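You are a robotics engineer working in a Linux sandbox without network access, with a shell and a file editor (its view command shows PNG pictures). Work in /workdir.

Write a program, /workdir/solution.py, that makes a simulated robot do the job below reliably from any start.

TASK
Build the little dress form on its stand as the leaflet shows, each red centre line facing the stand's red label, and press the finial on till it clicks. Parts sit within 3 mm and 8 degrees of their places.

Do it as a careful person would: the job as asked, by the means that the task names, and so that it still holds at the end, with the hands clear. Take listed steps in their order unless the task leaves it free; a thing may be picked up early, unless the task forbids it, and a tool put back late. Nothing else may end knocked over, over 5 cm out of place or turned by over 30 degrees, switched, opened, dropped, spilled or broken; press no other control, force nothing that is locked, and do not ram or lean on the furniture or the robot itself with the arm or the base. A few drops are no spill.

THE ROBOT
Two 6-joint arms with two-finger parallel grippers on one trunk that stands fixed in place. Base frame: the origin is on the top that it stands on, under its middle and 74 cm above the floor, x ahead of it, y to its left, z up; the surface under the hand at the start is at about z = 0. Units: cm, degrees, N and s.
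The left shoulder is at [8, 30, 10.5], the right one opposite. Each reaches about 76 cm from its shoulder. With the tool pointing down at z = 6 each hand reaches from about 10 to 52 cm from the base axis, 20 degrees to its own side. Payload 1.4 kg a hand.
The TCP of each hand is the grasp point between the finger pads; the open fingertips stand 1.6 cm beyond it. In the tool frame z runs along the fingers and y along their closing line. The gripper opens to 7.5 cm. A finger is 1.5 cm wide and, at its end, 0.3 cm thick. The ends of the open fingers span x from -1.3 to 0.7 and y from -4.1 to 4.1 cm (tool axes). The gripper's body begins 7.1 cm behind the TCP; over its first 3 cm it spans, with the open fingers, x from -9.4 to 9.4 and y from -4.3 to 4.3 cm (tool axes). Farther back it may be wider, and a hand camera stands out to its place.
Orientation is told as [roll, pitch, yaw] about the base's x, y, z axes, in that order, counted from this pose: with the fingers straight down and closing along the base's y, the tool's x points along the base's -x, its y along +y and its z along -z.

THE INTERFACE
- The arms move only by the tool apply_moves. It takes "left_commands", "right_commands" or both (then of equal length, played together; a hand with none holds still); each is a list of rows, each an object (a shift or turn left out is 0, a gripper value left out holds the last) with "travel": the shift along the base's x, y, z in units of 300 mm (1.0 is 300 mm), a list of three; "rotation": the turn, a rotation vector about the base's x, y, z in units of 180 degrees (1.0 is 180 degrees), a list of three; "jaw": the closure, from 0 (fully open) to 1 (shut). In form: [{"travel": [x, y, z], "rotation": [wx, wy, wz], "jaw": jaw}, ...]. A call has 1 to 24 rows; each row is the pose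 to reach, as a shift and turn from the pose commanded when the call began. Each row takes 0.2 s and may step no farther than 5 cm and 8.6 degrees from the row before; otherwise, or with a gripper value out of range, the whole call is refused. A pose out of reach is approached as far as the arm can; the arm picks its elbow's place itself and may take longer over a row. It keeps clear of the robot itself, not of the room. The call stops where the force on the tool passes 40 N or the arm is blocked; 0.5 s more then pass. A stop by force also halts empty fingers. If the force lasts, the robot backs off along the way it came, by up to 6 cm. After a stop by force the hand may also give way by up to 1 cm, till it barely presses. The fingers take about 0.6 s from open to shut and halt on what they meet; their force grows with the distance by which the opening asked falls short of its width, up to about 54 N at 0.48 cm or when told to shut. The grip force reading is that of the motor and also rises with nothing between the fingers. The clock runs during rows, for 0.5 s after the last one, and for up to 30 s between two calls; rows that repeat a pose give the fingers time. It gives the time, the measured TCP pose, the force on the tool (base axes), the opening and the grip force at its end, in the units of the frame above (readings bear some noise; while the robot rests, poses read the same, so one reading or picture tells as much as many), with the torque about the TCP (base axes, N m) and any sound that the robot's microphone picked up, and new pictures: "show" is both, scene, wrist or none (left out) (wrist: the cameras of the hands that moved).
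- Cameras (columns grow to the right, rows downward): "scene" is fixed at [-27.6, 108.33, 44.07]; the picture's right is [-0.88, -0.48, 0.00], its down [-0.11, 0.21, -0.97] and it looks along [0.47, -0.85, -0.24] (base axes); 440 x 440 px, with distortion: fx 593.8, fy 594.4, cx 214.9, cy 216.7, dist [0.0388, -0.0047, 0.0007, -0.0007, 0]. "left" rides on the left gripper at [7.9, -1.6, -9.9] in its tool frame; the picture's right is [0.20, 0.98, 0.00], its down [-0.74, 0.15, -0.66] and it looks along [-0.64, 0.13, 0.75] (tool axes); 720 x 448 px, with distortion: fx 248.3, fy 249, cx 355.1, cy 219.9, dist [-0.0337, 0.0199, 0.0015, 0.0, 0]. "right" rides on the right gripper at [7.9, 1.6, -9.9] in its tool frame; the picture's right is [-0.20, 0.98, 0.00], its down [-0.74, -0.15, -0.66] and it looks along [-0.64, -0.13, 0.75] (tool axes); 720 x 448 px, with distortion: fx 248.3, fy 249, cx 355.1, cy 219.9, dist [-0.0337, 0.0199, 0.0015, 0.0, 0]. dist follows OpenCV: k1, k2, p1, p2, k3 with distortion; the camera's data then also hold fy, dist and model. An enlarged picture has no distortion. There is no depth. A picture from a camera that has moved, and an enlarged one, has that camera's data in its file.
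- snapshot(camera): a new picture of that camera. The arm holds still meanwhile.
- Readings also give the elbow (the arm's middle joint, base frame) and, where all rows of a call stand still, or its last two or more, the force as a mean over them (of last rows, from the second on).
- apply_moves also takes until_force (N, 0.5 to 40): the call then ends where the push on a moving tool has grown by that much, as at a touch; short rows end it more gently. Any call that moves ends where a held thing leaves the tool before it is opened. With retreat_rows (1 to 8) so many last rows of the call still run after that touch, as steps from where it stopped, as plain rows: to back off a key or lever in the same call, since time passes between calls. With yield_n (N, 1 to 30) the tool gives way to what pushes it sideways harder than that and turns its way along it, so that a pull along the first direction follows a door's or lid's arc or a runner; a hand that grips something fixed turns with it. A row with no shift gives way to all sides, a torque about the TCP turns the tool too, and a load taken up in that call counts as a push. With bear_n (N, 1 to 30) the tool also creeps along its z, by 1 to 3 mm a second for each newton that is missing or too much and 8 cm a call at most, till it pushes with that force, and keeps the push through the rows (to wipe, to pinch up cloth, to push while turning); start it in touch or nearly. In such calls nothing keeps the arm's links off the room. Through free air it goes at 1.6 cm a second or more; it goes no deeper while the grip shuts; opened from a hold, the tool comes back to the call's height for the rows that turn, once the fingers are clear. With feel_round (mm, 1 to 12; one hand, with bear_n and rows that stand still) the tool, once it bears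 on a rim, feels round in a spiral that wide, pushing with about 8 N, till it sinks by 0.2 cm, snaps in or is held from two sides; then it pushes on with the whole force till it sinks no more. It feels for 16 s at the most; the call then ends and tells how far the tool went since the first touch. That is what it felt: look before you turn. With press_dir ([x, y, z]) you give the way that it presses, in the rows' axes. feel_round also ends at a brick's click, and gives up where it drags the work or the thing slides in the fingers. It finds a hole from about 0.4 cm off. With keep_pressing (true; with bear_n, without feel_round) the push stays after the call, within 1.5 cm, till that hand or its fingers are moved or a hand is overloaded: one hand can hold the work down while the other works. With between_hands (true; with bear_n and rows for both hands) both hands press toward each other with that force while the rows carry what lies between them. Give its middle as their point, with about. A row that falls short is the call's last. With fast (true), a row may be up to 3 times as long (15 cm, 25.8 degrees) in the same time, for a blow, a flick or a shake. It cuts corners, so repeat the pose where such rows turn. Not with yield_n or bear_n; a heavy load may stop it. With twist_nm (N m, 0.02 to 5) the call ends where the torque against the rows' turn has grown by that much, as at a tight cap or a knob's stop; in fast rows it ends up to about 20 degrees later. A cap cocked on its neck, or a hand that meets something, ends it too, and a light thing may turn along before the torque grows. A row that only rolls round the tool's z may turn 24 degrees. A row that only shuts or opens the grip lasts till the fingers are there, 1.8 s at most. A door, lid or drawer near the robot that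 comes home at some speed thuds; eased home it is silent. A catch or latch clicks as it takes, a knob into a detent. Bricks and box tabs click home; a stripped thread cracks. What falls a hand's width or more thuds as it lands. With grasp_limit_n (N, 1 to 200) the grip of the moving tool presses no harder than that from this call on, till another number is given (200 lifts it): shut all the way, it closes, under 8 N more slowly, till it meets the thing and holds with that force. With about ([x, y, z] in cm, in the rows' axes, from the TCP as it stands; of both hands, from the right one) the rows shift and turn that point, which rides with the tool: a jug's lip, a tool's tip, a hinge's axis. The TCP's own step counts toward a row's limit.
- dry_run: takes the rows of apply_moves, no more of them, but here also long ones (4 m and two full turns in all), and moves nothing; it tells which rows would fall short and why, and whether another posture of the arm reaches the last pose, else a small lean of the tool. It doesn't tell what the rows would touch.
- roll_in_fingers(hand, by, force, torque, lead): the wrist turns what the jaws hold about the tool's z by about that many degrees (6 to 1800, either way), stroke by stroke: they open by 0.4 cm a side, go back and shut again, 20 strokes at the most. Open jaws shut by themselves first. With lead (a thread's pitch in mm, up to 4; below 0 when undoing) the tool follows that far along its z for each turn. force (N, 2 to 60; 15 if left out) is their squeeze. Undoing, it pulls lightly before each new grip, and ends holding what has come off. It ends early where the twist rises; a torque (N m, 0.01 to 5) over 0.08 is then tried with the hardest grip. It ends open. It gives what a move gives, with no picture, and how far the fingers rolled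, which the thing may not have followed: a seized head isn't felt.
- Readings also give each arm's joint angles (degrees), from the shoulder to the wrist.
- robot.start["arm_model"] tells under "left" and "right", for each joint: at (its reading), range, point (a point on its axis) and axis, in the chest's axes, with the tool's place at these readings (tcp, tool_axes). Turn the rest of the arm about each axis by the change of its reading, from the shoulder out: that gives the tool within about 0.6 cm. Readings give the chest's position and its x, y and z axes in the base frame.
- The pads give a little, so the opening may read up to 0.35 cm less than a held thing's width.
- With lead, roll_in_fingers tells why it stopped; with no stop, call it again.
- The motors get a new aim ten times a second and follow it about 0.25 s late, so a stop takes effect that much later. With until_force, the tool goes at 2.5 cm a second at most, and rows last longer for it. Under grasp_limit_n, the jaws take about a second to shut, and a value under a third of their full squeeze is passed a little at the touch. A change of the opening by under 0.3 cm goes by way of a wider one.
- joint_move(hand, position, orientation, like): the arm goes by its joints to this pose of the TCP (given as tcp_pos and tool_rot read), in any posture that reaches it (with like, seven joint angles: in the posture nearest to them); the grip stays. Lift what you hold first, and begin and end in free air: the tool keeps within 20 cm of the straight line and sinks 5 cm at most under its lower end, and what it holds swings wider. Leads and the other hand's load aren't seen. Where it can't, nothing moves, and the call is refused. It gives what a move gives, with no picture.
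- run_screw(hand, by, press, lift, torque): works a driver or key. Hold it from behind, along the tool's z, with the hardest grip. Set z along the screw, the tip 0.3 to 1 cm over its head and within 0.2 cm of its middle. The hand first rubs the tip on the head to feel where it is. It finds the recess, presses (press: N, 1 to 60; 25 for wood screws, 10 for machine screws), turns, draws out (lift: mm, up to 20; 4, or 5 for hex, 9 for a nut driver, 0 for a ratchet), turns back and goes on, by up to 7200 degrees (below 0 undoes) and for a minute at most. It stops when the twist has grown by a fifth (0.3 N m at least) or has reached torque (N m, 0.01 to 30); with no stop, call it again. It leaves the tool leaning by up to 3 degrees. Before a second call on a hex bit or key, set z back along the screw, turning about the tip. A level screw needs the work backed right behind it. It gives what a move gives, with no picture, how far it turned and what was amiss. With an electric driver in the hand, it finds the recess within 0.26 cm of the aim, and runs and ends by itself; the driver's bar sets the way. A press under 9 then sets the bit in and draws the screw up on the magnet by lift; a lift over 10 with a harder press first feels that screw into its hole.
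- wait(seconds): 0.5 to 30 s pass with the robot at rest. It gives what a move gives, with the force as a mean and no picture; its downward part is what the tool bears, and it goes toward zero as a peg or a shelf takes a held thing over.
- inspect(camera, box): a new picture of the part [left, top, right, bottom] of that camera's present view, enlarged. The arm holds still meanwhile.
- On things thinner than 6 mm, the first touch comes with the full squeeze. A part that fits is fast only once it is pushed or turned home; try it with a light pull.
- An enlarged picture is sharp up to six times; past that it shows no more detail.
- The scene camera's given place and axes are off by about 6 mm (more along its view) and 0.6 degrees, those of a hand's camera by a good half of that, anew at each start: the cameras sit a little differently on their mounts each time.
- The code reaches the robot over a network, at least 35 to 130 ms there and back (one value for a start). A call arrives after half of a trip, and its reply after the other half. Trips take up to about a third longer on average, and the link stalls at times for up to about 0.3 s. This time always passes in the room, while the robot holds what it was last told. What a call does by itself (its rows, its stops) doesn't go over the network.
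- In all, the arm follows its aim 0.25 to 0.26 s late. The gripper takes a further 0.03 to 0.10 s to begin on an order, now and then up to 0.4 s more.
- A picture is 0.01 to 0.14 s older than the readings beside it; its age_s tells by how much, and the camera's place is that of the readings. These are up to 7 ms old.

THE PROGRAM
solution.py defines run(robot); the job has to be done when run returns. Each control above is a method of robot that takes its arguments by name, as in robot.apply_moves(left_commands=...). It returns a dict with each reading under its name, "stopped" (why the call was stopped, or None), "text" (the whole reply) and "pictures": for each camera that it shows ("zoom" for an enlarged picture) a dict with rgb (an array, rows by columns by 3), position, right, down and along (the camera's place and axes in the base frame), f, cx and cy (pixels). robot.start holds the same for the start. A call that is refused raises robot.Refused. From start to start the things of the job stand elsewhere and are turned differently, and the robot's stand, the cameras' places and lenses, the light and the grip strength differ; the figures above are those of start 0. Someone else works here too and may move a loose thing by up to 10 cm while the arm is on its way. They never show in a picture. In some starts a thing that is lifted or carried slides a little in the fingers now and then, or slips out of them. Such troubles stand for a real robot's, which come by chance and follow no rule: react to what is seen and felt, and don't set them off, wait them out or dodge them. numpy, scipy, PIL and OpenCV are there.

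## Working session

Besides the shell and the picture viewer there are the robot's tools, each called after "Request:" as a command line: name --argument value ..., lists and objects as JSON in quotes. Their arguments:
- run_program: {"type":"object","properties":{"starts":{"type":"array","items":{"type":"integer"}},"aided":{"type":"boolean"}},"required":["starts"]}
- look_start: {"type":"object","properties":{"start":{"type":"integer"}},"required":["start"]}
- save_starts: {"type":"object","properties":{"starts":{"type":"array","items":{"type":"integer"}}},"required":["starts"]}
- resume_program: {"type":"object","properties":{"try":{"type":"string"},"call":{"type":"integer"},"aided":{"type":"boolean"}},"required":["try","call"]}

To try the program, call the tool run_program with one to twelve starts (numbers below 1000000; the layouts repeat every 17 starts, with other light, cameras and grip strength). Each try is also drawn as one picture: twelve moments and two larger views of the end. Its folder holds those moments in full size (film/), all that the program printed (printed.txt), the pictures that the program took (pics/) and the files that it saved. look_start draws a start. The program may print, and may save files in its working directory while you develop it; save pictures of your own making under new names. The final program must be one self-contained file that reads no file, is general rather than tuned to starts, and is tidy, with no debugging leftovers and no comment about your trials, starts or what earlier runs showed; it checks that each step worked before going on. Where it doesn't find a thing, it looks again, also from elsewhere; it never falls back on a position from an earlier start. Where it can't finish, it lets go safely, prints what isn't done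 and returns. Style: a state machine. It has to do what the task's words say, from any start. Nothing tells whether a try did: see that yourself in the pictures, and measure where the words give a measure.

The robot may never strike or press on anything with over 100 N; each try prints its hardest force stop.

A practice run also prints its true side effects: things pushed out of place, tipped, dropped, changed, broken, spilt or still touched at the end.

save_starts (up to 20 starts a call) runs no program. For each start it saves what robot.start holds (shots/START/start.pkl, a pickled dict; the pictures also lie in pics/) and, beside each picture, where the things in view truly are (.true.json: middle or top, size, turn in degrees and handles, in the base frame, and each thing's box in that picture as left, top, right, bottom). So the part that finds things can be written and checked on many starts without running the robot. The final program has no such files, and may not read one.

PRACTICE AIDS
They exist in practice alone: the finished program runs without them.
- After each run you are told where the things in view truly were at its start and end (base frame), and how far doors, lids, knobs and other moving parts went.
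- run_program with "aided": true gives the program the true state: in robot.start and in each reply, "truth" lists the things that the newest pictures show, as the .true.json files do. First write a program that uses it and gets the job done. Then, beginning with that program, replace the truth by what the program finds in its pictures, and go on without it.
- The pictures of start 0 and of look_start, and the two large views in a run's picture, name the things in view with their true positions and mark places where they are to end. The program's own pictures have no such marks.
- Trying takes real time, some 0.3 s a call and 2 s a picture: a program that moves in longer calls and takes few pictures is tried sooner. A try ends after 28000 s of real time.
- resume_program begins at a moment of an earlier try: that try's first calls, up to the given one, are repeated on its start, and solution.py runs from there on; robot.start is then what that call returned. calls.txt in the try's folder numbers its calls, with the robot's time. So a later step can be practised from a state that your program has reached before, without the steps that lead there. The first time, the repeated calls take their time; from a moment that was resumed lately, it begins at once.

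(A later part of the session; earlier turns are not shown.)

```bash
cd /workdir && cat src/c_shape.py src/d_parts.py
```

```text
# ---------------------------------------------------------------- shapes

CLOTH, WOOD, METAL, DARK, RED, BLACK, SHINY = range(7)
STEP = 0.12


def along_line(a, b):
    n = max(1, int(round(np.linalg.norm(np.subtract(b, a)) / STEP)))
    return np.array(a, float) + np.outer((np.arange(n) + 0.5) / n, np.subtract(b, a))


class Creases:
    """Sharp edges: points, tangents and the normals of the two faces that meet there."""

    def __init__(self, points, tangents, first, second, paint):
        self.points, self.paint = points, paint
        self.tangents, self.first, self.second = (np.broadcast_to(v, points.shape) for v in (tangents, first, second))

    def outline(self, eye):
        ray = unit(self.points - eye)
        a, b = -(self.first * ray).sum(1), -(self.second * ray).sum(1)
        seen = np.maximum(a, b) > 0.06
        N = unit(np.cross(self.tangents[seen], ray[seen]))
        N *= np.where((N * (self.first + self.second)[seen]).sum(1) < 0, -1, 1)[:, None]
        return self.points[seen], N, np.minimum(a, b)[seen] < 0.06


def joined(creases):
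    return Creases(*(np.concatenate([getattr(c, name) for c in creases])
                     for name in ('points', 'tangents', 'first', 'second')), creases[0].paint)


class Block:
    """A convex solid."""

    def __init__(self, corners, paint, drawn=None):
        corners = np.array(corners, float)
        hull = ConvexHull(corners)
        self.planes = np.unique(hull.equations.round(5), axis=0)
        self.paint = paint
        creases, skin = [], [corners]
        for i, j in ((i, j) for i, near in enumerate(hull.neighbors) for j in near if i < j):
            a, b = corners[np.intersect1d(hull.simplices[i], hull.simplices[j])]
            points = along_line(a, b)
            skin.append(points[1::3])
            if hull.equations[i, :3] @ hull.equations[j, :3] < 0.9:
                points = points[drawn(points)] if drawn else points
                creases.append(Creases(points, unit(b - a), hull.equations[i, :3], hull.equations[j, :3], paint))
        self.edges = [joined(creases)]
        self.skin = np.concatenate(skin)

    def hides(self, P, eye):
        height = P @ self.planes[:, :3].T + self.planes[:, 3] + 0.02
        rate = (eye - P) @ self.planes[:, :3].T
        t = -height / np.where(np.abs(rate) < 1e-9, 1e-9, rate)
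        return np.where(rate < 0, t, 0).max(1).clip(0) < np.where(rate >= 0, t, 1).min(1).clip(None, 1)

    def gap(self, P):
        return (P @ self.planes[:, :3].T + self.planes[:, 3]).max(1)


def box(half_x, half_y, low, high, paint, x=0.0, y=0.0):
    return Block(list(itertools.product((x - half_x, x + half_x), (y - half_y, y + half_y), (low, high))), paint)


def opening(half_x, half_y, z, facing, paint, x=0.0):
    """The rim of a rectangular hole in a level face."""
    corners = np.array([[x - half_x, -half_y, z], [x + half_x, -half_y, z], [x + half_x, half_y, z], [x - half_x, half_y, z]])
    return joined([Creases(along_line(a, b), unit(b - a), facing * EZ, facing * EZ, paint)
                   for a, b in zip(corners, np.roll(corners, -1, 0))])


def oval(a, front, back, angles, power=2.0):
    c, s = np.cos(angles), np.sin(angles)
    return np.sign(c) * np.abs(c) ** (2 / power) * a, np.abs(s) ** (2 / power) * np.where(s < 0, -front, back)


def ring(row, facing, paint, power=2.0, wall=True):
    """The edge of a level oval face or hole, given like a row of a loft."""
    z, a, front, back, x = row
    fine = np.c_[(*oval(a, front, back, np.linspace(0, 2 * np.pi, 721), power), np.zeros(721))] + [x, 0, z]
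    length = np.r_[0, np.cumsum(np.linalg.norm(np.diff(fine, axis=0), axis=1))]
    marks = np.linspace(0, length[-1], max(16, int(length[-1] / STEP)), endpoint=False)
    points = np.stack([np.interp(marks, length, column) for column in fine.T], 1)
    tangents = unit(np.roll(points, -1, 0) - np.roll(points, 1, 0))
    return Creases(points, tangents, facing * EZ, np.cross(tangents, EZ) if wall else facing * EZ, paint)


def bore(radius, z, facing, paint):
    return ring((z, radius, radius, radius, 0), facing, paint, wall=False)


class Loft:
    """A solid through level ovals: rows of height, half width, depth to the front and to the back, and shift in x."""

    def __init__(self, rows, paint, power=2.0, rims=(True, True)):
        rows = np.array([list(row) + [0] * (5 - len(row)) for row in rows], float)
        self.rows, self.paint, self.power = rows, paint, power
        length = np.r_[0, np.cumsum(np.linalg.norm(np.diff(rows[:, :2], axis=0), axis=1))]
        count = max(4, int(length[-1] / STEP))
        z = np.interp((np.arange(count) + 0.5) / count * length[-1], length, rows[:, 0])
        self.mesh = self.girth(z[:, None], int(np.clip(rows[:, 1:4].max() * 24, 32, 96)))[:, :-1]
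        self.normals = unit(np.cross(np.roll(self.mesh, -1, 1) - np.roll(self.mesh, 1, 1), np.gradient(self.mesh, axis=0)))
        self.offsets = (self.mesh * self.normals).sum(-1)
        ends = [ring(rows[0], -1, paint, power), ring(rows[-1], 1, paint, power)]
        self.edges = [self] + [end for end, drawn in zip(ends, rims) if drawn]
        self.skin = np.concatenate([self.mesh[2::4, ::4].reshape(-1, 3)] + [end.points[::3] for end in ends])
        self.low, self.high = self.skin.min(0) - 0.05, self.skin.max(0) + 0.05

    def level(self, z):
        return [np.interp(z, self.rows[:, 0], column) for column in self.rows.T[1:]]

    def girth(self, z, count=48):
        a, front, back, x = self.level(z)
        u, v = oval(a, front, back, np.linspace(0, 2 * np.pi, count + 1), self.power)
        return np.stack([u + x, v, z + 0 * u], -1)

    def front_line(self):
        z = np.linspace(0.08, self.rows[-1, 0] - 0.08, 14)
        return np.c_[0 * z, -self.level(z)[1] - 0.03, z]

    def outline(self, eye):
        facing = self.normals @ eye - self.offsets
        points, normals = [], []
        for axis in (0, 1):
            beyond = np.roll(facing, -1, axis)
            crossed = facing * beyond < 0
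            if axis == 0:
                crossed[-1] = False
            t = (facing[crossed] / (facing - beyond)[crossed])[:, None]
            points.append(self.mesh[crossed] * (1 - t) + np.roll(self.mesh, -1, axis)[crossed] * t)
            normals.append(self.normals[crossed] * (1 - t) + np.roll(self.normals, -1, axis)[crossed] * t)
        points = np.concatenate(points)
        return points, unit(np.concatenate(normals)), np.ones(len(points), bool)

    def gap(self, P):
        z = P[..., 2]
        a, front, back, x = self.level(z)
        u, v, b = np.abs(P[..., 0] - x), np.abs(P[..., 1]), np.where(P[..., 1] < 0, front, back)
        level = ((u / a) ** self.power + (v / b) ** self.power) ** (1 / self.power) + 1e-6
        aside = np.maximum(np.hypot(u, v) * (1 - 1 / level), (level - 1) * np.minimum(a, b))
        return np.maximum(aside, np.maximum(self.rows[0, 0] - z, z - self.rows[-1, 0]))

    def hides(self, P, eye):
        D = eye - P
        D = np.where(np.abs(D) < 1e-9, 1e-9, D)
        a, b = (self.low - P) / D, (self.high - P) / D
        enter, leave = np.minimum(a, b).max(1).clip(0), np.maximum(a, b).min(1).clip(None, 1)
        hidden = enter < leave
        t = enter[hidden, None] + (leave - enter)[hidden, None] * np.linspace(0.01, 0.99, 18) ** 1.4
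        hidden[hidden] = (self.gap(P[hidden, None] + t[..., None] * D[hidden, None]) < -0.03).any(1)
        return hidden


class Wires:
    """Round rods along polylines, or with three half sizes for a radius, tapes."""

    def __init__(self, lines, radius, paint):
        pieces = [(a, b) for line in lines for a, b in zip(np.array(line, float), np.array(line, float)[1:])]
        points = [along_line(a, b)[::2] for a, b in pieces]
        self.tangents = np.concatenate([np.tile(unit(b - a), (len(p), 1)) for (a, b), p in zip(pieces, points)])
        self.points, self.radius, self.paint = np.concatenate(points), np.array(radius), paint

    def outline(self, eye):
        N = unit(np.cross(self.tangents, self.points - eye))
        N, points = np.r_[N, -N], np.r_[self.points, self.points]
        return points + self.radius * (np.sign(N) if self.radius.ndim else N), N, np.ones(len(N), bool)


class Shape:
    """Solids that hide and collide, and further lines that only show."""

    def __init__(self, solids, lines=(), bulk=None):
        self.solids = list(solids)
        self.edges = [edge for solid in solids for edge in solid.edges] + list(lines)
        self.bulk = list(bulk or solids)
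        self.skin = np.concatenate([solid.skin for solid in self.bulk])
        self.middle = (self.skin.min(0) + self.skin.max(0)) / 2
        self.radius = np.linalg.norm(self.skin - self.middle, axis=1).max()

    def hides(self, P, eye):
        hidden = np.zeros(len(P), bool)
        ray = unit(P - eye)
        near = np.linalg.norm(np.cross(self.middle - eye, ray), axis=1) < self.radius
        for solid in self.solids if near.any() else ():
            hidden[near] |= solid.hides(P[near], eye)
        return hidden

    def outline(self, eye):
        """Visible edge points, their normals across the line of sight, paint, and whether the shape ends there."""
        parts = [(*edge.outline(eye), edge.paint) for edge in self.edges]
        P, N, rim = (np.concatenate([part[i] for part in parts]) for i in range(3))
        paint = np.concatenate([np.full(len(part[0]), part[3]) for part in parts])
        seen = ~self.hides(P, eye)
        return P[seen], N[seen], paint[seen], rim[seen]

    def gap(self, P):
        return np.min([solid.gap(P) for solid in self.bulk], 0)


# ---------------------------------------------------------------- the kit's parts
# A part's frame has its origin in the middle of its foot, x across its width and its front towards -y.

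def turned(rows, paint, rims=(True, True)):
    return Loft([(z, r, r, r) for z, r in rows], paint, rims=rims)


def section(rows, band, tenon, socket, solids=(), lines=()):
    """A cloth section with its red centre line, its black tape, the tenon on top and the socket below."""
    body = Loft(rows, CLOTH, 2.4)
    marks = [Wires([body.front_line()], (0.1, 0.04, 0), RED), Wires([body.girth(band) * [1.005, 1.008, 1]], (0, 0, 0.07), BLACK),
             opening(*socket, 0, -1, CLOTH)]
    return Shape([body, box(*tenon, rows[-1][0], rows[-1][0] + 1.17, WOOD), *solids], marks + list(lines))


def neck_shape():
    body = Loft([(z, a, b, b) for z, a, b in
                 [(0, 1.65, 1.43), (0.29, 1.5, 1.4), (0.72, 1.42, 1.37), (1.45, 1.33, 1.33), (2.41, 1.31, 1.31)]], CLOTH)
    pin = turned([(2.41, 0.3), (3.71, 0.3), (3.87, 0.18)], METAL, (False, True))
    return Shape([body, pin], [Wires([body.front_line()], (0.1, 0.04, 0), RED), opening(0.725, 0.475, 0, -1, CLOTH)])


def arm_shape():
    body = Loft([(z, a, b, b, x) for z, a, b, x in
                 [(0, 1.06, 1.15, 0.11), (2, 1.11, 1.22, 0.045), (3.5, 1.13, 1.275, 0), (5, 1.13, 1.335, -0.02),
                  (6, 1.13, 1.36, -0.05), (6.5, 1.03, 1.275, -0.17), (6.9, 0.81, 1.06, -0.33), (7.1, 0.54, 0.67, -0.5),
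                  (7.2, 0.24, 0.25, -0.5)]], CLOTH, rims=(True, False))
    return Shape([body, box(0.465, 0.495, 5.84, 6.06, METAL, -1.365), box(0.13, 0.485, 4.63, 5.84, METAL, -1.7)])


def cage_shape():
    around = np.linspace(0, 2 * np.pi, 17)
    low, high = (np.c_[4.1 * np.cos(around), 2.55 * np.sin(around), np.full(17, z)] for z in (0.23, 2.8))
    wires = [Wires([low, high], 0.14, SHINY), Wires([(low[i], high[i]) for i in range(0, 16, 2)], 0.11, METAL),
             Wires([([0, 0, 2.78], high[i]) for i in range(0, 16, 4)], 0.13, SHINY)]
    holes = [opening(0.525, 0.525, 2.95, 1, METAL), opening(0.525, 0.525, 2.26, -1, METAL)]
    return Shape([box(1.105, 1.105, 2.26, 2.95, METAL)], wires + holes,
                 bulk=[Loft([(0.05, 4.25, 2.7, 2.7), (2.95, 4.25, 2.7, 2.7)], METAL)])


SHAPES = {
    'stand': Shape([Loft([(0, 5.8, 4.62, 4.62), (0.73, 5.8, 4.65, 4.65), (1.3, 5.28, 4.08, 4.08)], DARK, 2.95, (True, False)),
                    box(0.985, 0.985, 1.3, 3.95, DARK)],
                   [opening(0.52, 0.52, 3.95, 1, DARK), box(2.26, 0.74, 1.31, 1.32, RED, 0, -3.21).edges[0]]),
    'holder': Shape([box(2, 2, 0, 2.17, WOOD)], [opening(0.6, 0.6, 2.17, 1, WOOD)]),
    'pole': Shape([box(0.473, 0.473, 0, 6.3, METAL), box(0.89, 0.89, 6.3, 6.78, METAL), box(0.473, 0.473, 6.78, 9.6, METAL)]),
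    'cage': cage_shape(),
    'hip': section([(0,4,3,3),(5,4,3,3)],2.2,(1.18,.58),(.5,.5)),
    'waist': section([(0,4,3,3),(5,4,3,3)],2.2,(1.18,.58),(.5,.5)),
    'bust': section([(0,4,3,3),(5,4,3,3)],2.2,(1.18,.58),(.5,.5)),
    'arm': arm_shape(),
    'neck': neck_shape(),
    'plate': Shape([turned([(0, 1.505), (0.8, 1.505)], METAL)], [bore(0.415, 0, -1, METAL), bore(0.415, 0.8, 1, METAL)]),
    'finial': Shape([turned([(0, 0.9), (0.8, 0.905), (1.1, 0.65), (1.52, 1.06), (1.68, 1.16), (2.42, 1.145), (2.62, 0.99),
                             (3.02, 0.25)], WOOD, (True, False))], [bore(0.41, 0, -1, WOOD)]),
}

# Height, back edge, and the inner and outer face of a finger, in the tool's frame.
FINGER = [(1.6, -0.55, 0.0, 0.27), (-0.7, -2.6, 0.06, 0.69), (-3.3, -5.0, 0.25, 1.69), (-5.2, -9.8, 0.3, 2.6), (-6.4, -9.8, 0.3, 2.6)]
FINGER_FRONT = 0.6


def finger_blocks(gap, levels, swell=0.0):
    def drawn(P):
        return (np.abs(P[:, 2:] - [level[0] for level in FINGER[1:]]) > 0.01).all(1)
    return [Block([(x, side * (gap / 2 + y), z + swell) for z, back, inner, outer in pair
                   for x in (back - swell, FINGER_FRONT + swell) for y in (inner - swell, outer + swell)], BLACK, drawn)
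            for side in (-1, 1) for pair in zip(levels, levels[1:])]


@functools.lru_cache(maxsize=200)
def gripper_shape(hand, gap, swell=0.0, camera=True):
    body = [box(5.7, 5.4, -8.8, -6.2, BLACK, -4.2), box(4.2, 3.2, -12.5, -8.8, BLACK, -5.4), box(3.2, 3.2, -18, -12.5, BLACK, -4.4)]
    stalk = [box(5.7, 1.5, -13, -8.5, BLACK, 4.4, -1.6 * SIDE[hand])] if camera else []
    return Shape(finger_blocks(gap, FINGER, swell) + body + stalk)
```

```bash
cd /workdir && cat src/e_fit.py src/f_room.py
```

```text
# ---------------------------------------------------------------- fitting outlines to pictures

def spread(turn, shift):
    """Covariance of a pose from standard deviations in degrees and cm."""
    return np.diag(np.r_[np.radians(np.broadcast_to(turn, 3)), np.broadcast_to(shift, 3)] ** 2)


class Thing:
    """A shape at a pose that is known to within a covariance."""

    def __init__(self, kind, shape, at, doubt=None):
        self.kind, self.shape, self.pose, self.doubt = kind, shape, at, doubt

    @property
    def middle(self):
        return carry(self.pose, self.shape.middle)

    def moved(self, at, doubt=None):
        return Thing(self.kind, self.shape, at, doubt)

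    def hides(self, P, eye):
        back = inverse(self.pose)
        return self.shape.hides(carry(back, P), carry(back, eye))

    def gap(self, P):
        return self.shape.gap(carry(inverse(self.pose), P))


class Shot:
    """A picture, the pose of its camera, and the parts of the robot that stood in the way."""

    def __init__(self, lens, at, doubt, screens=(), grey=0.0):
        self.lens, self.pose, self.doubt, self.screens, self.grey = lens, at, doubt, list(screens), grey

    @property
    def eye(self):
        return self.pose[:3, 3]

    def project(self, P):
        C = (P - self.eye) @ self.pose[:3, :3]
        return np.where(C[..., 2:] > 1.0, self.lens.pixels(C), -1e4)

    def sees(self, P, others=()):
        seen = self.lens.shows(self.project(P), 4)
        for screen in [*self.screens, *others]:
            if seen.any():
                seen[seen] = ~screen.hides(P[seen], self.eye)
        return seen

    def outline(self, thing, others=()):
        P, N, paint, rim = thing.shape.outline(carry(inverse(thing.pose), self.eye))
        P, N = carry(thing.pose, P), N @ thing.pose[:3, :3].T
        seen = self.sees(P, [other for other in others if other is not thing])
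        return P[seen], N[seen], paint[seen], rim[seen]


class Trace:
    """The edges that a picture shows near the outline of one thing."""

    def __init__(self, shot, thing, outline, reach):
        self.shot, self.thing = shot, thing
        self.P, self.N, self.paint, self.rim = outline
        uv = shot.project(self.P)
        across = (shot.project(self.P + 0.01 * self.N) - uv) / 0.01
        scale = np.linalg.norm(across, axis=1)
        across /= scale[:, None]
        step = 1 if reach * np.median(scale) < 18 else 2 if reach * np.median(scale) < 40 else 4
        half = int(np.clip(reach * np.median(scale) / step, 2, 20)) + 3
        line = uv[:, None] + (np.arange(-half, half + 1) * step)[:, None] * across[:, None]
        aside = (across[:, ::-1] * [-1, 1])[:, None] * 1.5 * step
        before, middle, after = (sample(shot.lens.tones(0.8 * step), line + k * aside) for k in (-1, 0, 1))
        strength = self.strength((before + middle + after) / 3, np.abs(after - before).mean(-1) / 3)
        left, peak, right = strength[:, :-2], strength[:, 1:-1], strength[:, 2:]
        best = np.argsort(-np.where((peak >= left) & (peak > right), peak, -1), axis=1)[:, :3]
        left, peak, right = (np.take_along_axis(a, best, 1) for a in (left, peak, right))
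        nudge = np.clip(0.5 * (left - right) / np.minimum(left + right - 2 * peak, -1e-6), -0.5, 0.5)
        self.pixel = step / scale
        self.offsets = (best + nudge - (half - 3)) * self.pixel[:, None]
        self.weights = np.where((peak >= left) & (peak > right), peak.clip(0) ** 2 / (peak ** 2 + 0.03 ** 2), 0)
        self.weights *= 0.6 + 0.4 * peak.clip(1e-6) / peak[:, :1].clip(1e-6)

    def strength(self, profile, lengthwise):
        """How much each step of a profile looks like the edge of that paint."""
        slope = (profile[:, 3:-1] - profile[:, 1:-3]) / 2
        light = slope.mean(-1)
        general = np.sqrt(light ** 2 + (slope[..., 0] - slope[..., 2]) ** 2 + 2 * (slope[..., 0] - slope[..., 1]) ** 2)
        warmth = profile[:, :-4, 0] - profile[:, :-4, 2] - self.shot.grey
        warm = (self.rim & (self.paint <= WOOD))[:, None]
        general *= np.where(warm, np.clip((warmth - 0.05) / 0.12, 0, 1), 1)
        paint = self.paint[:, None]
        strength = np.select([paint == RED, paint == BLACK, paint == SHINY],
                             [1.5 * (slope[..., 1] - slope[..., 0]), light * self.rim[:, None],
                              np.where(light < 0, 1, 0.25) * general], general)
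        return strength - 0.7 * lengthwise[:, 2:-2]

    def slopes(self, about):
        return np.c_[np.cross(self.P - about.pose[:3, 3], self.N), self.N]

    def pull(self, moved, width):
        """Where the edges draw each point, and how surely."""
        width = np.maximum(width, 0.8 * self.pixel)[:, None]
        w = self.weights / (1 + ((self.offsets - moved[:, None]) / width) ** 2) ** 3
        total = w.sum(1)
        return (w * self.offsets).sum(1) / (total + 1e-9), total / (total + 0.15) / (0.04 ** 2 + self.pixel ** 2)

    def support(self):
        """For each point, how clearly an edge lies right there."""
        return (self.weights * (np.abs(self.offsets) < np.maximum(0.05, 1.1 * self.pixel)[:, None])).max(1)


def trace_all(things, shots, others, reach):
    outlines = ((shot, thing, shot.outline(thing, [*things, *others])) for shot in shots for thing in things)
    return [Trace(*item, reach) for item in outlines if len(item[2][0]) >= 8]


def fit(things, shots, others=(), reaches=(0.5, 0.2, 0.1), cameras=True):
    """Moves things, and within their doubt the cameras, until the outlines lie on the pictures' edges."""
    nodes = list(things) + (list(shots) if cameras else [])
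    slot = {id(node): slice(6 * i, 6 * i + 6) for i, node in enumerate(nodes)}
    starts = [node.pose for node in nodes]
    prior = np.zeros((6 * len(nodes),) * 2)
    for node in nodes:
        prior[slot[id(node)], slot[id(node)]] = np.linalg.inv(node.doubt)
    H, traces = prior, []
    for reach in reaches:
        traces = trace_all(things, shots, others, reach)
        if not traces:
            break
        blocks = []
        for trace in traces:
            J = np.zeros((len(trace.P), len(prior)))
            J[:, slot[id(trace.thing)]] = trace.slopes(trace.thing)
            if cameras:
                J[:, slot[id(trace.shot)]] = -trace.slopes(trace.shot)
            blocks.append(J)
        J = np.concatenate(blocks)
        back = prior @ np.concatenate([difference(start, node.pose) for start, node in zip(starts, nodes)])
        step = np.zeros(len(prior))
        for width in reach * np.array([1.2, 1, 0.8, 0.65, 0.5, 0.4, 0.3, 0.3]):
            goal, weight = map(np.concatenate, zip(*(trace.pull(block @ step, width) for trace, block in zip(traces, blocks))))
            H = (J.T * weight) @ J + prior
            step = np.linalg.solve(H, (J.T * weight) @ goal + back)
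        for node in nodes:
            node.pose = nudged(node.pose, step[slot[id(node)]])
    covariance = np.linalg.inv(H)
    for thing in things:
        thing.doubt = covariance[slot[id(thing)], slot[id(thing)]]


def support(thing, shots, others=()):
    """The share of the thing's outline that the pictures bear out, and the number of points seen."""
    values = [trace.support() for trace in trace_all([thing], shots, others, 0.1)]
    return (np.concatenate(values).mean(), sum(map(len, values))) if values else (0.0, 0)

# ---------------------------------------------------------------- keeping clear of things

TRAVEL_MARGIN = 1.6
WORK_MARGIN = 0.4
MAST = np.array([[0, 0, 2.5, 5.6], [0, 0, 8.5, 4.4]] + [[-0.36 * h, 0, 11 + h, 2.4] for h in range(0, 60, 3)])


def link_balls(joints):
    """Spheres that cover an arm from its foot to the wrist."""
    shoulder, elbow, wrist, knuckle, motor = joints
    centres = [np.linspace(shoulder * [1, 1, 0.4], shoulder, 2), np.linspace(shoulder, elbow, 8)[1:],
               np.linspace(elbow, wrist, 8)[1:], [knuckle, motor]]
    return np.c_[np.concatenate(centres), [5.5] * 2 + [5] * 7 + [5] * 2 + [3.8] * 5 + [4.2] * 2]


class Room:
    """The board, the things on the table and where the arms stand."""

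    def __init__(self):
        self.board = None
        self.things = []
        self.arms = {}
        self.random = np.random.default_rng(1)

    def inside_board(self, P):
        """How far within the board's border the points lie."""
        return (BOARD_HALF - np.abs((P - self.board[:3, 3]) @ self.board[:3, :2])).min(-1)

    def floor(self, P):
        return np.where(self.inside_board(P) > -0.15, BOARD_TOP, 0.0)

    def leaflet_gap(self, P):
        """Distance to the slope of the leaflet that stands behind the board."""
        behind = (P - self.board[:3, 3]) @ self.board[:3, 0] - BOARD_HALF[0] - 1.0
        return np.maximum(0.9 * (0.45 * P[:, 2] - behind), P[:, 2] - 28)

    def place_arm(self, hand, q, gap):
        T, joints = forward(hand, q)
        self.arms[hand] = Thing('gripper', gripper_shape(hand, round(gap, 1)), T), link_balls(joints)

    def clearance(self, hand, q, gap, load=None, ignore=(), extra=(), enough=4.0):
        """The least room around an arm at joint angles q, and around the load that it carries."""
        T, joints = forward(hand, q)
        gripper = Thing('gripper', gripper_shape(hand, round(gap, 1)), T)
        skin, balls = carry(T, gripper.shape.skin[::3]), link_balls(joints)
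        movers = [gripper]
        gaps = [(skin[:, 2] - self.floor(skin)).min() + 0.35, (balls[2:, 2] - balls[2:, 3]).min() - 1]
        if load is not None:
            movers.append(load.moved(T @ load.pose))
            carried = carry(movers[1].pose, load.shape.skin[::3])
            gaps.append((carried[:, 2] - self.floor(carried)).min() + 0.5)
            skin = np.r_[skin, carried]
        gaps += [self.leaflet_gap(skin).min() - 0.3, (self.leaflet_gap(balls[:, :3]) - balls[:, 3]).min() - 1]
        other, other_balls = self.arms[OTHER[hand]] if OTHER[hand] in self.arms else (None, np.zeros((0, 4)))
        fixed = np.r_[MAST, other_balls + [0, 0, 0, 2]]
        near = np.r_[fixed, balls[:7]]
        gaps += [(cdist(skin, near[:, :3]) - near[:, 3]).min() - 0.5,
                 (cdist(balls[2:, :3], fixed[:, :3]) - balls[2:, 3:] - fixed[:, 3]).min()]
        for thing in [*self.things, *extra, *([other] if other else [])]:
            if min(gaps) < 0:
                break
            if thing in ignore:
                continue
            middle, spare = thing.middle, 2.0 * (thing is other)
            close = np.linalg.norm(balls[:, :3] - middle, axis=1) - balls[:, 3] < thing.shape.radius + enough
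            near = [m for m in movers if np.linalg.norm(m.middle - middle) < m.shape.radius + thing.shape.radius + enough]
            if close.any() or near:
                points = carry(thing.pose, thing.shape.skin)
                gaps += [mover.gap(points).min() - spare for mover in near]
                gaps += [(cdist(points[::3], balls[close, :3]) - balls[close, 3]).min() - 0.5 - spare] if close.any() else []
        return min(gaps)

    def way_is_free(self, hand, a, b, margins, gap, load):
        """Whether the straight way in joint space keeps the margin, or at its ends what room there is."""
        lever = np.array([60, 60, 50, 30, 25, 14]) * np.pi / 180
        length = max(np.linalg.norm((b - a) * lever), 1e-6)
        done = 0.0
        while done < length:
            q = a + (b - a) * done / length
            margin = min(TRAVEL_MARGIN, margins[0] + 0.1 * done, margins[1] + 0.1 * (length - done))
            room = self.clearance(hand, q, gap, load)
            if room < margin:
                return False
            done += np.clip(room - margin, 0.8, 3.0)
        return True

    def route(self, hand, start, goal, gap, load=None):
        """Joint waypoints round everything from start to goal, or None."""
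        def room(q):
            return self.clearance(hand, q, gap, load)

        def lean(q):
            return 0 if load is None else lean_of(forward(hand, q)[0] @ load.pose)

        nodes, margins = [start, goal], [min(TRAVEL_MARGIN, room(q) - 0.25) for q in (start, goal)]
        most_lean = max(lean(start), lean(goal)) + 35
        known = {}
        for more in (0, 25, 60, 160):
            for _ in range(12 * more):
                if len(nodes) >= more:
                    break
                q = start + (goal - start) * np.clip(self.random.uniform(-0.3, 1.3), 0, 1)
                scatter = self.random.normal(size=6) * [12, 12, 12, 10, 6, 6] + [0, -14, 0, 0, 0, 0]
                q = q + scatter * self.random.uniform(0.3, 1 + more / 80)
                q = np.clip(q, JOINT_LOW + 8, np.minimum(JOINT_HIGH - 8, [150, 90, 160, 90, 170, 110]))
                if q[2] > 40 and lean(q) < most_lean and room(q) > TRAVEL_MARGIN + 0.5:
                    nodes.append(q)
                    margins.append(TRAVEL_MARGIN)
            cost = cdist(*[np.array(nodes) * [1, 1, 1, 0.6, 0.5, 0.3]] * 2) + 6
            for _ in range(1 + more):
                for (i, j), free in known.items():
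                    cost[i, j] = cost[j, i] = cost[i, j] * free
                before = dijkstra(cost, indices=1, return_predecessors=True)[1]
                if before[0] < 0:
                    break
                path = [0]
                while path[-1] != 1:
                    path.append(before[path[-1]])
                for i, j in zip(path, path[1:]):
                    if (i, j) not in known:
                        known[i, j] = self.way_is_free(hand, nodes[i], nodes[j], (margins[i], margins[j]), gap, load)
                    if not known[i, j]:
                        break
                else:
                    return [nodes[i] for i in path]
        return None
```

```bash
cd /workdir && cat src/g_rig.py src/h_plan.py
```

```text
# ---------------------------------------------------------------- driving the robot

FULL_GAP = 7.5


class Trouble(Exception):
    """A step didn't work out."""


def between(A, B, step):
    """Poses along the straight line from A to B."""
    distance, angle = apart(B, A)
    count = int(max(distance / step, angle / (2.4 * step))) + 1
    return [nudged(A, difference(B, A) * i / count) for i in range(count + 1)]


class Arm:
    """One arm with its hand and camera. Poses given to it are true poses, not motor readings."""

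    def __init__(self, rig, hand):
        self.rig, self.hand, self.room = rig, hand, rig.room
        self.model = ArmModel(hand, inverse(self.reading) @ stated_pose(rig.robot.start['pictures'][hand]))
        self.load = None
        self.grey = 0.0
        self.anchor = None

    @property
    def reading(self):
        turn = Rotation.from_euler('xyz', self.rig.readings[self.hand + '_tool_rot'], degrees=True)
        return pose(self.rig.readings[self.hand + '_tcp_pos'], turn.as_matrix() @ FINGERS_DOWN)

    @property
    def motors(self):
        return joints_for(self.hand, self.reading, 9)

    @property
    def gap(self):
        return self.rig.readings[self.hand + '_finger_gap']

    @property
    def tool(self):
        return self.model.tool(self.motors)

    def carried(self):
        return self.load.moved(self.tool @ self.load.pose)

    def can_reach(self, T, spare=3.0):
        return joint_room(joints_for(self.hand, T)) > -6 and joint_room(self.model.joints(T)) > spare

    def reading_for(self, T):
        q = self.model.joints(T)
        if np.isnan(q).any():
            raise Trouble('a pose is out of reach')
        return forward(self.hand, q)[0]

    def call(self, rows, **options):
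        return self.rig.note(self.rig.robot.apply_moves(**{self.hand + '_commands': rows}, **options))

    def play(self, poses, **options):
        """Runs the motors through the poses, the first being the present one; tells why it stopped short."""
        for first in range(0, len(poses) - 1, 24):
            steps = [difference(T, poses[first]) for T in poses[first + 1:first + 25]]
            rows = [{'travel': (d[3:] / 30).tolist(), 'rotation': (d[:3] / np.pi).tolist()} for d in steps]
            stopped = self.call(rows, **options).get('stopped')
            if stopped:
                return stopped
        return None

    def slide(self, T, step=1.5, **options):
        return self.play(between(self.reading, self.reading_for(T), step), **options)

    def settle(self, T, tolerance=0.08, tries=3):
        """Closes in on a nearby pose until the readings agree with it."""
        for _ in range(tries):
            distance, angle = apart(self.tool, T)
            if distance < tolerance and angle < 8 * tolerance or self.slide(T, 0.8):
                return

    def follow(self, waypoints):
        """Goes along joint waypoints at an even pace, with a soft start and end."""
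        fine = [forward(self.hand, a + (b - a) * t)[0] for a, b in zip(waypoints, waypoints[1:])
                for t in np.linspace(0, 1, int(np.abs(b - a).max() / 0.7) + 2)[1:]]
        steps = [apart(a, b) for a, b in zip(fine, fine[1:])]
        length = np.cumsum([0] + [max(distance, angle / 1.9) for distance, angle in steps])
        pace, marks = 2.6 if self.load else 3.3, [0.0]
        while marks[-1] < length[-1]:
            marks.append(marks[-1] + min(pace, 0.8 + 0.6 * marks[-1], 0.6 + 0.4 * (length[-1] - marks[-1])))
        poses = [self.reading]
        for i in np.minimum(np.searchsorted(length, marks[1:] or [0]), len(fine) - 1):
            poses += between(poses[-1], self.reading_for(fine[i]), 3.5)[1:]
        return self.play(poses)

    def travel(self, T):
        """Goes round everything to the pose; False where there is no way."""
        self.rig.update_room()
        start, goal = joints_for(self.hand, self.tool, 9), joints_for(self.hand, T)
        waypoints = self.room.route(self.hand, start, goal, self.gap, self.load)
        if waypoints is None:
            return False
        stopped = self.follow(waypoints)
        if stopped or apart(self.tool, T)[0] > 2.5:
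            raise Trouble(f'the {self.hand} arm was held up on its way ({stopped})')
        return True

    def open_to(self, gap, **options):
        self.call([{'jaw': float(np.clip(1 - gap / FULL_GAP, 0, 1))}] * 3, **options)

    def screen(self, own):
        return Thing('gripper', gripper_shape(self.hand, round(self.gap, 1), 0.12, not own), self.tool)

    def shot_of(self, picture, at, doubt):
        screens = [self.screen(True), self.rig.arms[OTHER[self.hand]].screen(False)]
        screens[0].pose = at @ inverse(self.model.eye)
        return Shot(Lens(picture), at, doubt, screens, self.grey)

    def find_fingers(self, picture):
        """Measures where the camera truly sits, from the outline of the fingers."""
        fingers = Thing('fingers', Shape(finger_blocks(self.gap, FINGER[:3])), np.eye(4), spread(0.01, 0.001))
        shot = Shot(Lens(picture), self.model.mount, spread(0.35, 0.35))
        fit([fingers], [shot], reaches=(1.2, 0.6, 0.3, 0.15))
        if support(fingers, [shot])[0] > 0.45:
            self.model.eye = shot.pose
            return True
        return False

    def snapshot(self):
        """A whole picture; where it shows the grid, it also improves the arm's calibration."""
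        picture = self.rig.note(self.rig.robot.snapshot(camera=self.hand))['pictures'][self.hand]
        q = self.motors
        at, doubt = self.model.camera(q), self.model.doubt(q)
        located = locate_on_board(Lens(picture), at, doubt, self.room.board)
        if located:
            self.model.learn(q, *located)
            gain = doubt @ np.linalg.inv(doubt + located[1])
            at, doubt = nudged(at, gain @ difference(located[0], at)), doubt - gain @ doubt + spread(0.03, 0.01)
        self.anchor = Lens(picture), q, at, doubt
        return self.shot_of(picture, at, doubt)

    def camera(self):
        """The camera's present pose and its covariance, carried on from the last picture where that is near."""
        q, (_, then, at, doubt) = self.motors, self.anchor
        away = np.abs(q - then).max()
        if away > 8:
            return self.model.camera(q), self.model.doubt(q)
        return (nudged(self.model.camera(q), difference(at, self.model.camera(then))),
                doubt + spread(min(0.1, 0.3 * away), min(0.045, 0.15 * away)))

    def zoom(self, points):
        """An enlarged picture that takes in the points."""
        lens = self.anchor[0]
        uv = np.clip(lens.pixels(carry(inverse(self.camera()[0]), points)), 0, lens.size)
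        half = lens.size / 2 * np.clip(((uv.max(0) - uv.min(0) + 16) / lens.size).max(), 1 / 6, 0.9)
        centre = np.clip((uv.max(0) + uv.min(0)) / 2, half, lens.size - half)
        corners = [int(v) for v in (*(centre - half), *(centre + half))]
        picture = self.rig.note(self.rig.robot.inspect(camera=self.hand, box=corners))['pictures']['zoom']
        return self.shot_of(picture, *self.camera())


class Rig:
    """The robot with its latest readings."""

    def __init__(self, robot):
        self.robot = robot
        self.readings = dict(robot.start)
        self.heard = []
        self.room = Room()
        self.arms = {hand: Arm(self, hand) for hand in HANDS}

    def note(self, reply):
        self.readings.update(reply)
        return reply

    def pause(self, seconds=0.5):
        self.note(self.robot.wait(seconds=seconds))

    def update_room(self):
        for hand, arm in self.arms.items():
            self.room.place_arm(hand, joints_for(hand, arm.tool, 9), arm.gap)

# ---------------------------------------------------------------- choosing grips and viewpoints

SQUARE, ROUND = range(0, 360, 90), range(0, 360, 15)

# Where the fingers may take a part: from which height up to which, and the headings in the part's frame.
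HOLDS = {
    'pole': (7.2, 9.5, SQUARE), 'cage': (1.5, 2.95, (0, 180)), 'hip': (5.74, 6.78, SQUARE), 'waist': (3.35, 4.39, SQUARE),
    'bust': (7.33, 8.4, SQUARE), 'arm': (3.9, 6.0, (0, 165, 180, 195)), 'neck': (0.9, 2.4, ROUND),
    'plate': (0.1, 0.8, ROUND), 'finial': (1.2, 2.6, ROUND),
}


class Joint:
    """How a part sits on another: its seat there, the height over the seat at which it enters, and its mouth."""

    def __init__(self, kind, base, seat, entry, mouth=(0, 0, 0), turns=(0,), play=0.04):
        self.kind, self.base, self.seat, self.entry = kind, base, seat, entry
        self.mouth, self.turns, self.play = np.array(mouth, float), turns, play
        self.hover = entry + 1.8 + (2.3 if kind == 'cage' else 0)

    def seats(self, base):
        return [base.pose @ self.seat @ pose(R=rz(turn)) for turn in self.turns]

    def nearest_seat(self, base, at):
        seat = base.pose @ self.seat
        turn = yaw_of(inverse(seat) @ at)
        if self.turns is not ROUND:
            turn = min(self.turns, key=lambda option: abs(wrap(option - turn)))
        return seat @ pose(R=rz(turn))

    def offset(self, base, at):
        """How far the mouth is off sideways and over its seat, and by what angle the part is off."""
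        seat = self.nearest_seat(base, at)
        miss = carry(inverse(seat) @ at, self.mouth) - self.mouth
        return np.hypot(*miss[:2]), miss[2], apart(at, seat)[1]


STEPS = [
    Joint('pole', 'stand', pose([0, 0, 1.0]), 2.95, turns=SQUARE),
    Joint('cage', 'pole', pose([0, 0, 4.52]), 2.82, (0, 0, 2.26), (0, 180)),
    Joint('hip', 'pole', pose([0, 0, 7.47]), 2.13),
    Joint('waist', 'hip', pose([0, 0, 5.6]), 1.18),
    Joint('bust', 'waist', pose([0, 0, 3.21]), 1.18),
    Joint('arm', 'bust', pose([6.38, 0, -0.6]), 1.17, (-1.7, 0, 4.63)),
    Joint('arm', 'bust', pose([-6.38, 0, -0.6], rz(180)), 1.17, (-1.7, 0, 4.63)),
    Joint('neck', 'bust', pose([0, 0, 7.22]), 1.18),
    Joint('plate', 'neck', pose([0, 0, 2.41]), 1.47, turns=ROUND),
    Joint('finial', 'neck', pose([0, 0, 3.21]), 0.67, turns=ROUND),
]


@functools.lru_cache(maxsize=None)
def grips(kind):
    """Tool poses in the part's frame that hold it, with the part's width there and what speaks against each."""
    low, high, headings = HOLDS[kind]
    pad = np.array([(x, 0, z) for z in np.arange(1.6, -3, -0.1) for x in np.arange(FINGER_FRONT, -0.56 - 0.9 * (1.6 - z), -0.115)])
    skin = SHAPES[kind].skin
    level = skin[(skin[:, 2] > low) & (skin[:, 2] < high + 0.05)]
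    found = []
    for heading, tilt in itertools.product(headings, range(-10, 61, 5)):
        R = aim(heading, tilt)
        touch = pad @ R.T
        lowest = touch[:, 2].min()
        centre = touch[touch[:, 2] < lowest + high - low].mean(0)
        at = pose([-centre[0], -centre[1], low - lowest], R)
        near = level[np.abs(level @ rz(heading)[:, 0]) < 1.25]
        found.append((at, 2 * np.abs(near @ R[:, 1]).max(), abs(tilt - 10) / 40))
    return [np.array(column) for column in zip(*found)]


def lifted(T, height):
    raised = T.copy()
    raised[..., 2, 3] += height
    return raised


def opening_for(width):
    return min(FULL_GAP, width + 2.2)


def strain(arm, poses):
    """A rough cost of working at each of the poses; infinite where they are out of reach."""
    q = joints_for(arm.hand, poses) - arm.model.errors[:6]
    spare = joint_room(q)
    cost = np.maximum(0, 12 - spare) / 6 + np.maximum(0, 50 - q[..., 2]) / 20 + np.abs(q[..., 4] - 90) / 90
    return np.where(spare > 2, cost, np.inf)


class Leg:
    """One pick and place."""

    def __init__(self, arm, grip, width, goal, final):
        self.arm, self.grip, self.width, self.goal, self.final = arm, grip, width, goal, final


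class Planner:
    def __init__(self, rig):
        self.rig, self.room = rig, rig.room

    def is_clear(self, arm, T, gap, margin=WORK_MARGIN, alone=True, **details):
        """Whether the arm reaches a pose with room to spare; alone, the other arm is taken to make way."""
        if not arm.can_reach(T):
            return False
        arms = self.room.arms
        self.room.arms = {} if alone else arms
        room = self.room.clearance(arm.hand, joints_for(arm.hand, T), gap, **details)
        self.room.arms = arms
        return room > margin

    @staticmethod
    def rise(part):
        """How far the hand goes up over a part that stands on the table."""
        return max(3.5, SHAPES[part.kind].skin[:, 2].max() - HOLDS[part.kind][0] + 1.7)

    def can_handle(self, arm, part, at, grip, width, rise):
        """Whether the open hand can come straight down on the part, were it at that pose."""
        return all(self.is_clear(arm, lifted(at @ grip, h), opening_for(width), ignore=[part]) for h in (0, rise / 2, rise))

    def next_leg(self, part, joint, base, shunned=()):
        """The best way to bring the part to its seat, or to a place on the board from where that can be done."""
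        poses, widths, dislike = grips(part.kind)
        rise, seats = self.rise(part), np.array(joint.seats(base))
        arms = list(self.rig.arms.values())

        def cost(at, height):
            work = at[..., None, :, :] @ poses
            return np.stack([np.maximum(strain(arm, work), strain(arm, lifted(work, height))) for arm in arms], -2)

        @functools.cache
        def works(where, a, g):
            at, height = places[where]
            return self.can_handle(arms[a], part, at, poses[g], widths[g], height)

        def cheapest(costs, names, limit):
            for index in np.argsort(costs, axis=None)[:limit]:
                a, g = np.unravel_index(index, costs.shape)
                if np.isfinite(costs[a, g]) and all(works(name, a, g) for name in names):
                    return a, g
            return None

        def seated(costs, name, limit):
            both = costs + placing
            for index in np.argsort(both, axis=None)[:limit]:
                s, a, g = np.unravel_index(index, both.shape)
                if np.isfinite(both[s, a, g]) and works(name, a, g) and works(('seat', s), a, g):
                    return s, a, g
            return None

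        places = {'here': (part.pose, rise), **{('seat', s): (seat, joint.hover) for s, seat in enumerate(seats)}}
        picking, placing = cost(part.pose, rise) + dislike, 2 * cost(seats, joint.hover)
        for arm, grip in shunned:
            picking[arms.index(arm), [apart(grip, other)[1] < 12 for other in poses]] += 6
        direct = seated(picking, 'here', 400)
        if direct:
            s, a, g = direct
            return Leg(arms[a], poses[g], widths[g], seats[s], True)
        stops = np.array([pose([*spot, BOARD_TOP], rz(yaw)) for spot in self.free_spots(part) for yaw in range(0, 360, 20)])
        resting = np.concatenate([cost(stops[i:i + 36], rise) for i in range(0, len(stops), 36)])
        onward = np.minimum((resting + placing.min(0) + dislike).min((1, 2)), 30)
        total = (resting + picking).min((1, 2)) + onward + np.linalg.norm(stops[:, :2, 3] - base.pose[:2, 3], axis=1) / 30
        fallback = None
        for i in np.argsort(total)[:60]:
            places[i] = stops[i], rise
            first = cheapest(resting[i] + picking, ('here', i), 150)
            if first:
                leg = Leg(arms[first[0]], poses[first[1]], widths[first[1]], stops[i], False)
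                if seated(resting[i] + dislike, i, 30):
                    return leg
                fallback = fallback or leg
        return fallback

    def free_spots(self, part, count=24):
        """Places on the board with the most room round them."""
        grid = np.array([(x, y, 0) for x in np.arange(-14, 13, 4.0) for y in np.arange(-28, 29, 4.0)])
        spots = carry(self.room.board, grid)
        points = np.concatenate([carry(thing.pose, thing.shape.skin[::4]) for thing in self.room.things if thing is not part])
        room = cdist(spots[:, :2], points[:, :2]).min(1) - np.linalg.norm(part.shape.skin[:, :2], axis=1).max()
        best = np.argsort(-np.minimum(room, 5) + np.linalg.norm(grid, axis=1) / 40)[:count]
        return spots[best[room[best] > 1.0], :2]

    @staticmethod
    def views_of(arm, target, distances, tilts=(5, 20, 35, 50, 65), angles=(28, 12)):
        """Tool poses from which the camera has the target in the free part of its picture."""
        turns = np.array([aim(heading, tilt) for heading in range(-180, 180, 15) for tilt in tilts])
        poses = []
        for distance, angle in itertools.product(distances, np.radians(angles)):
            seen = carry(arm.model.eye, distance * np.array([0, -np.sin(angle), np.cos(angle)]))
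            T = np.tile(np.eye(4), (len(turns), 1, 1))
            T[:, :3, :3], T[:, :3, 3] = turns, target - turns @ seen
            poses.append(T)
        return np.concatenate(poses)

    def viewpoint(self, arm, points, other_eye=None, holder=None, works=(), elevation=30, subjects=()):
        """A pose from which the arm sees the points well, across the other camera's view and clear of the holder."""
        target = points.mean(0)
        poses = self.views_of(arm, target, (19, 22, 26, 31, 38))
        rays = (poses @ arm.model.eye)[:, :3, 3] - target
        cost = strain(arm, poses) / 2 + np.linalg.norm(rays, axis=1) / 10
        cost += np.abs(np.degrees(np.arcsin(unit(rays)[:, 2])) - elevation) / 25
        if other_eye is not None:
            cost += 4 * (unit(rays[:, :2]) @ unit((other_eye - target)[:2])) ** 2
        screens = [thing for thing in self.room.things if thing not in subjects]
        screens += [holder.screen(False).moved(T) for T in works[:1]]
        best, least = None, np.inf
        for i in np.argsort(cost)[:300]:
            if cost[i] >= least:
                break
            if not self.is_clear(arm, poses[i], arm.gap, TRAVEL_MARGIN + 0.4) or not self.spares(arm, poses[i], holder, works):
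                continue
            shot = Shot(arm.anchor[0], poses[i] @ arm.model.eye, None, [arm.screen(True).moved(poses[i])])
            total = cost[i] + 8 * (1 - shot.sees(points, screens).mean())
            if total < least:
                best, least = poses[i], total
        return best

    def spares(self, arm, T, holder, works):
        """Whether the arm at T leaves the holder room at each of its poses."""
        empty = Room()
        empty.board = self.room.board
        empty.place_arm(arm.hand, joints_for(arm.hand, T), arm.gap)
        return all(empty.clearance(holder.hand, joints_for(holder.hand, work, 9), holder.gap, holder.load) > 1.0
                   for work in works)
```

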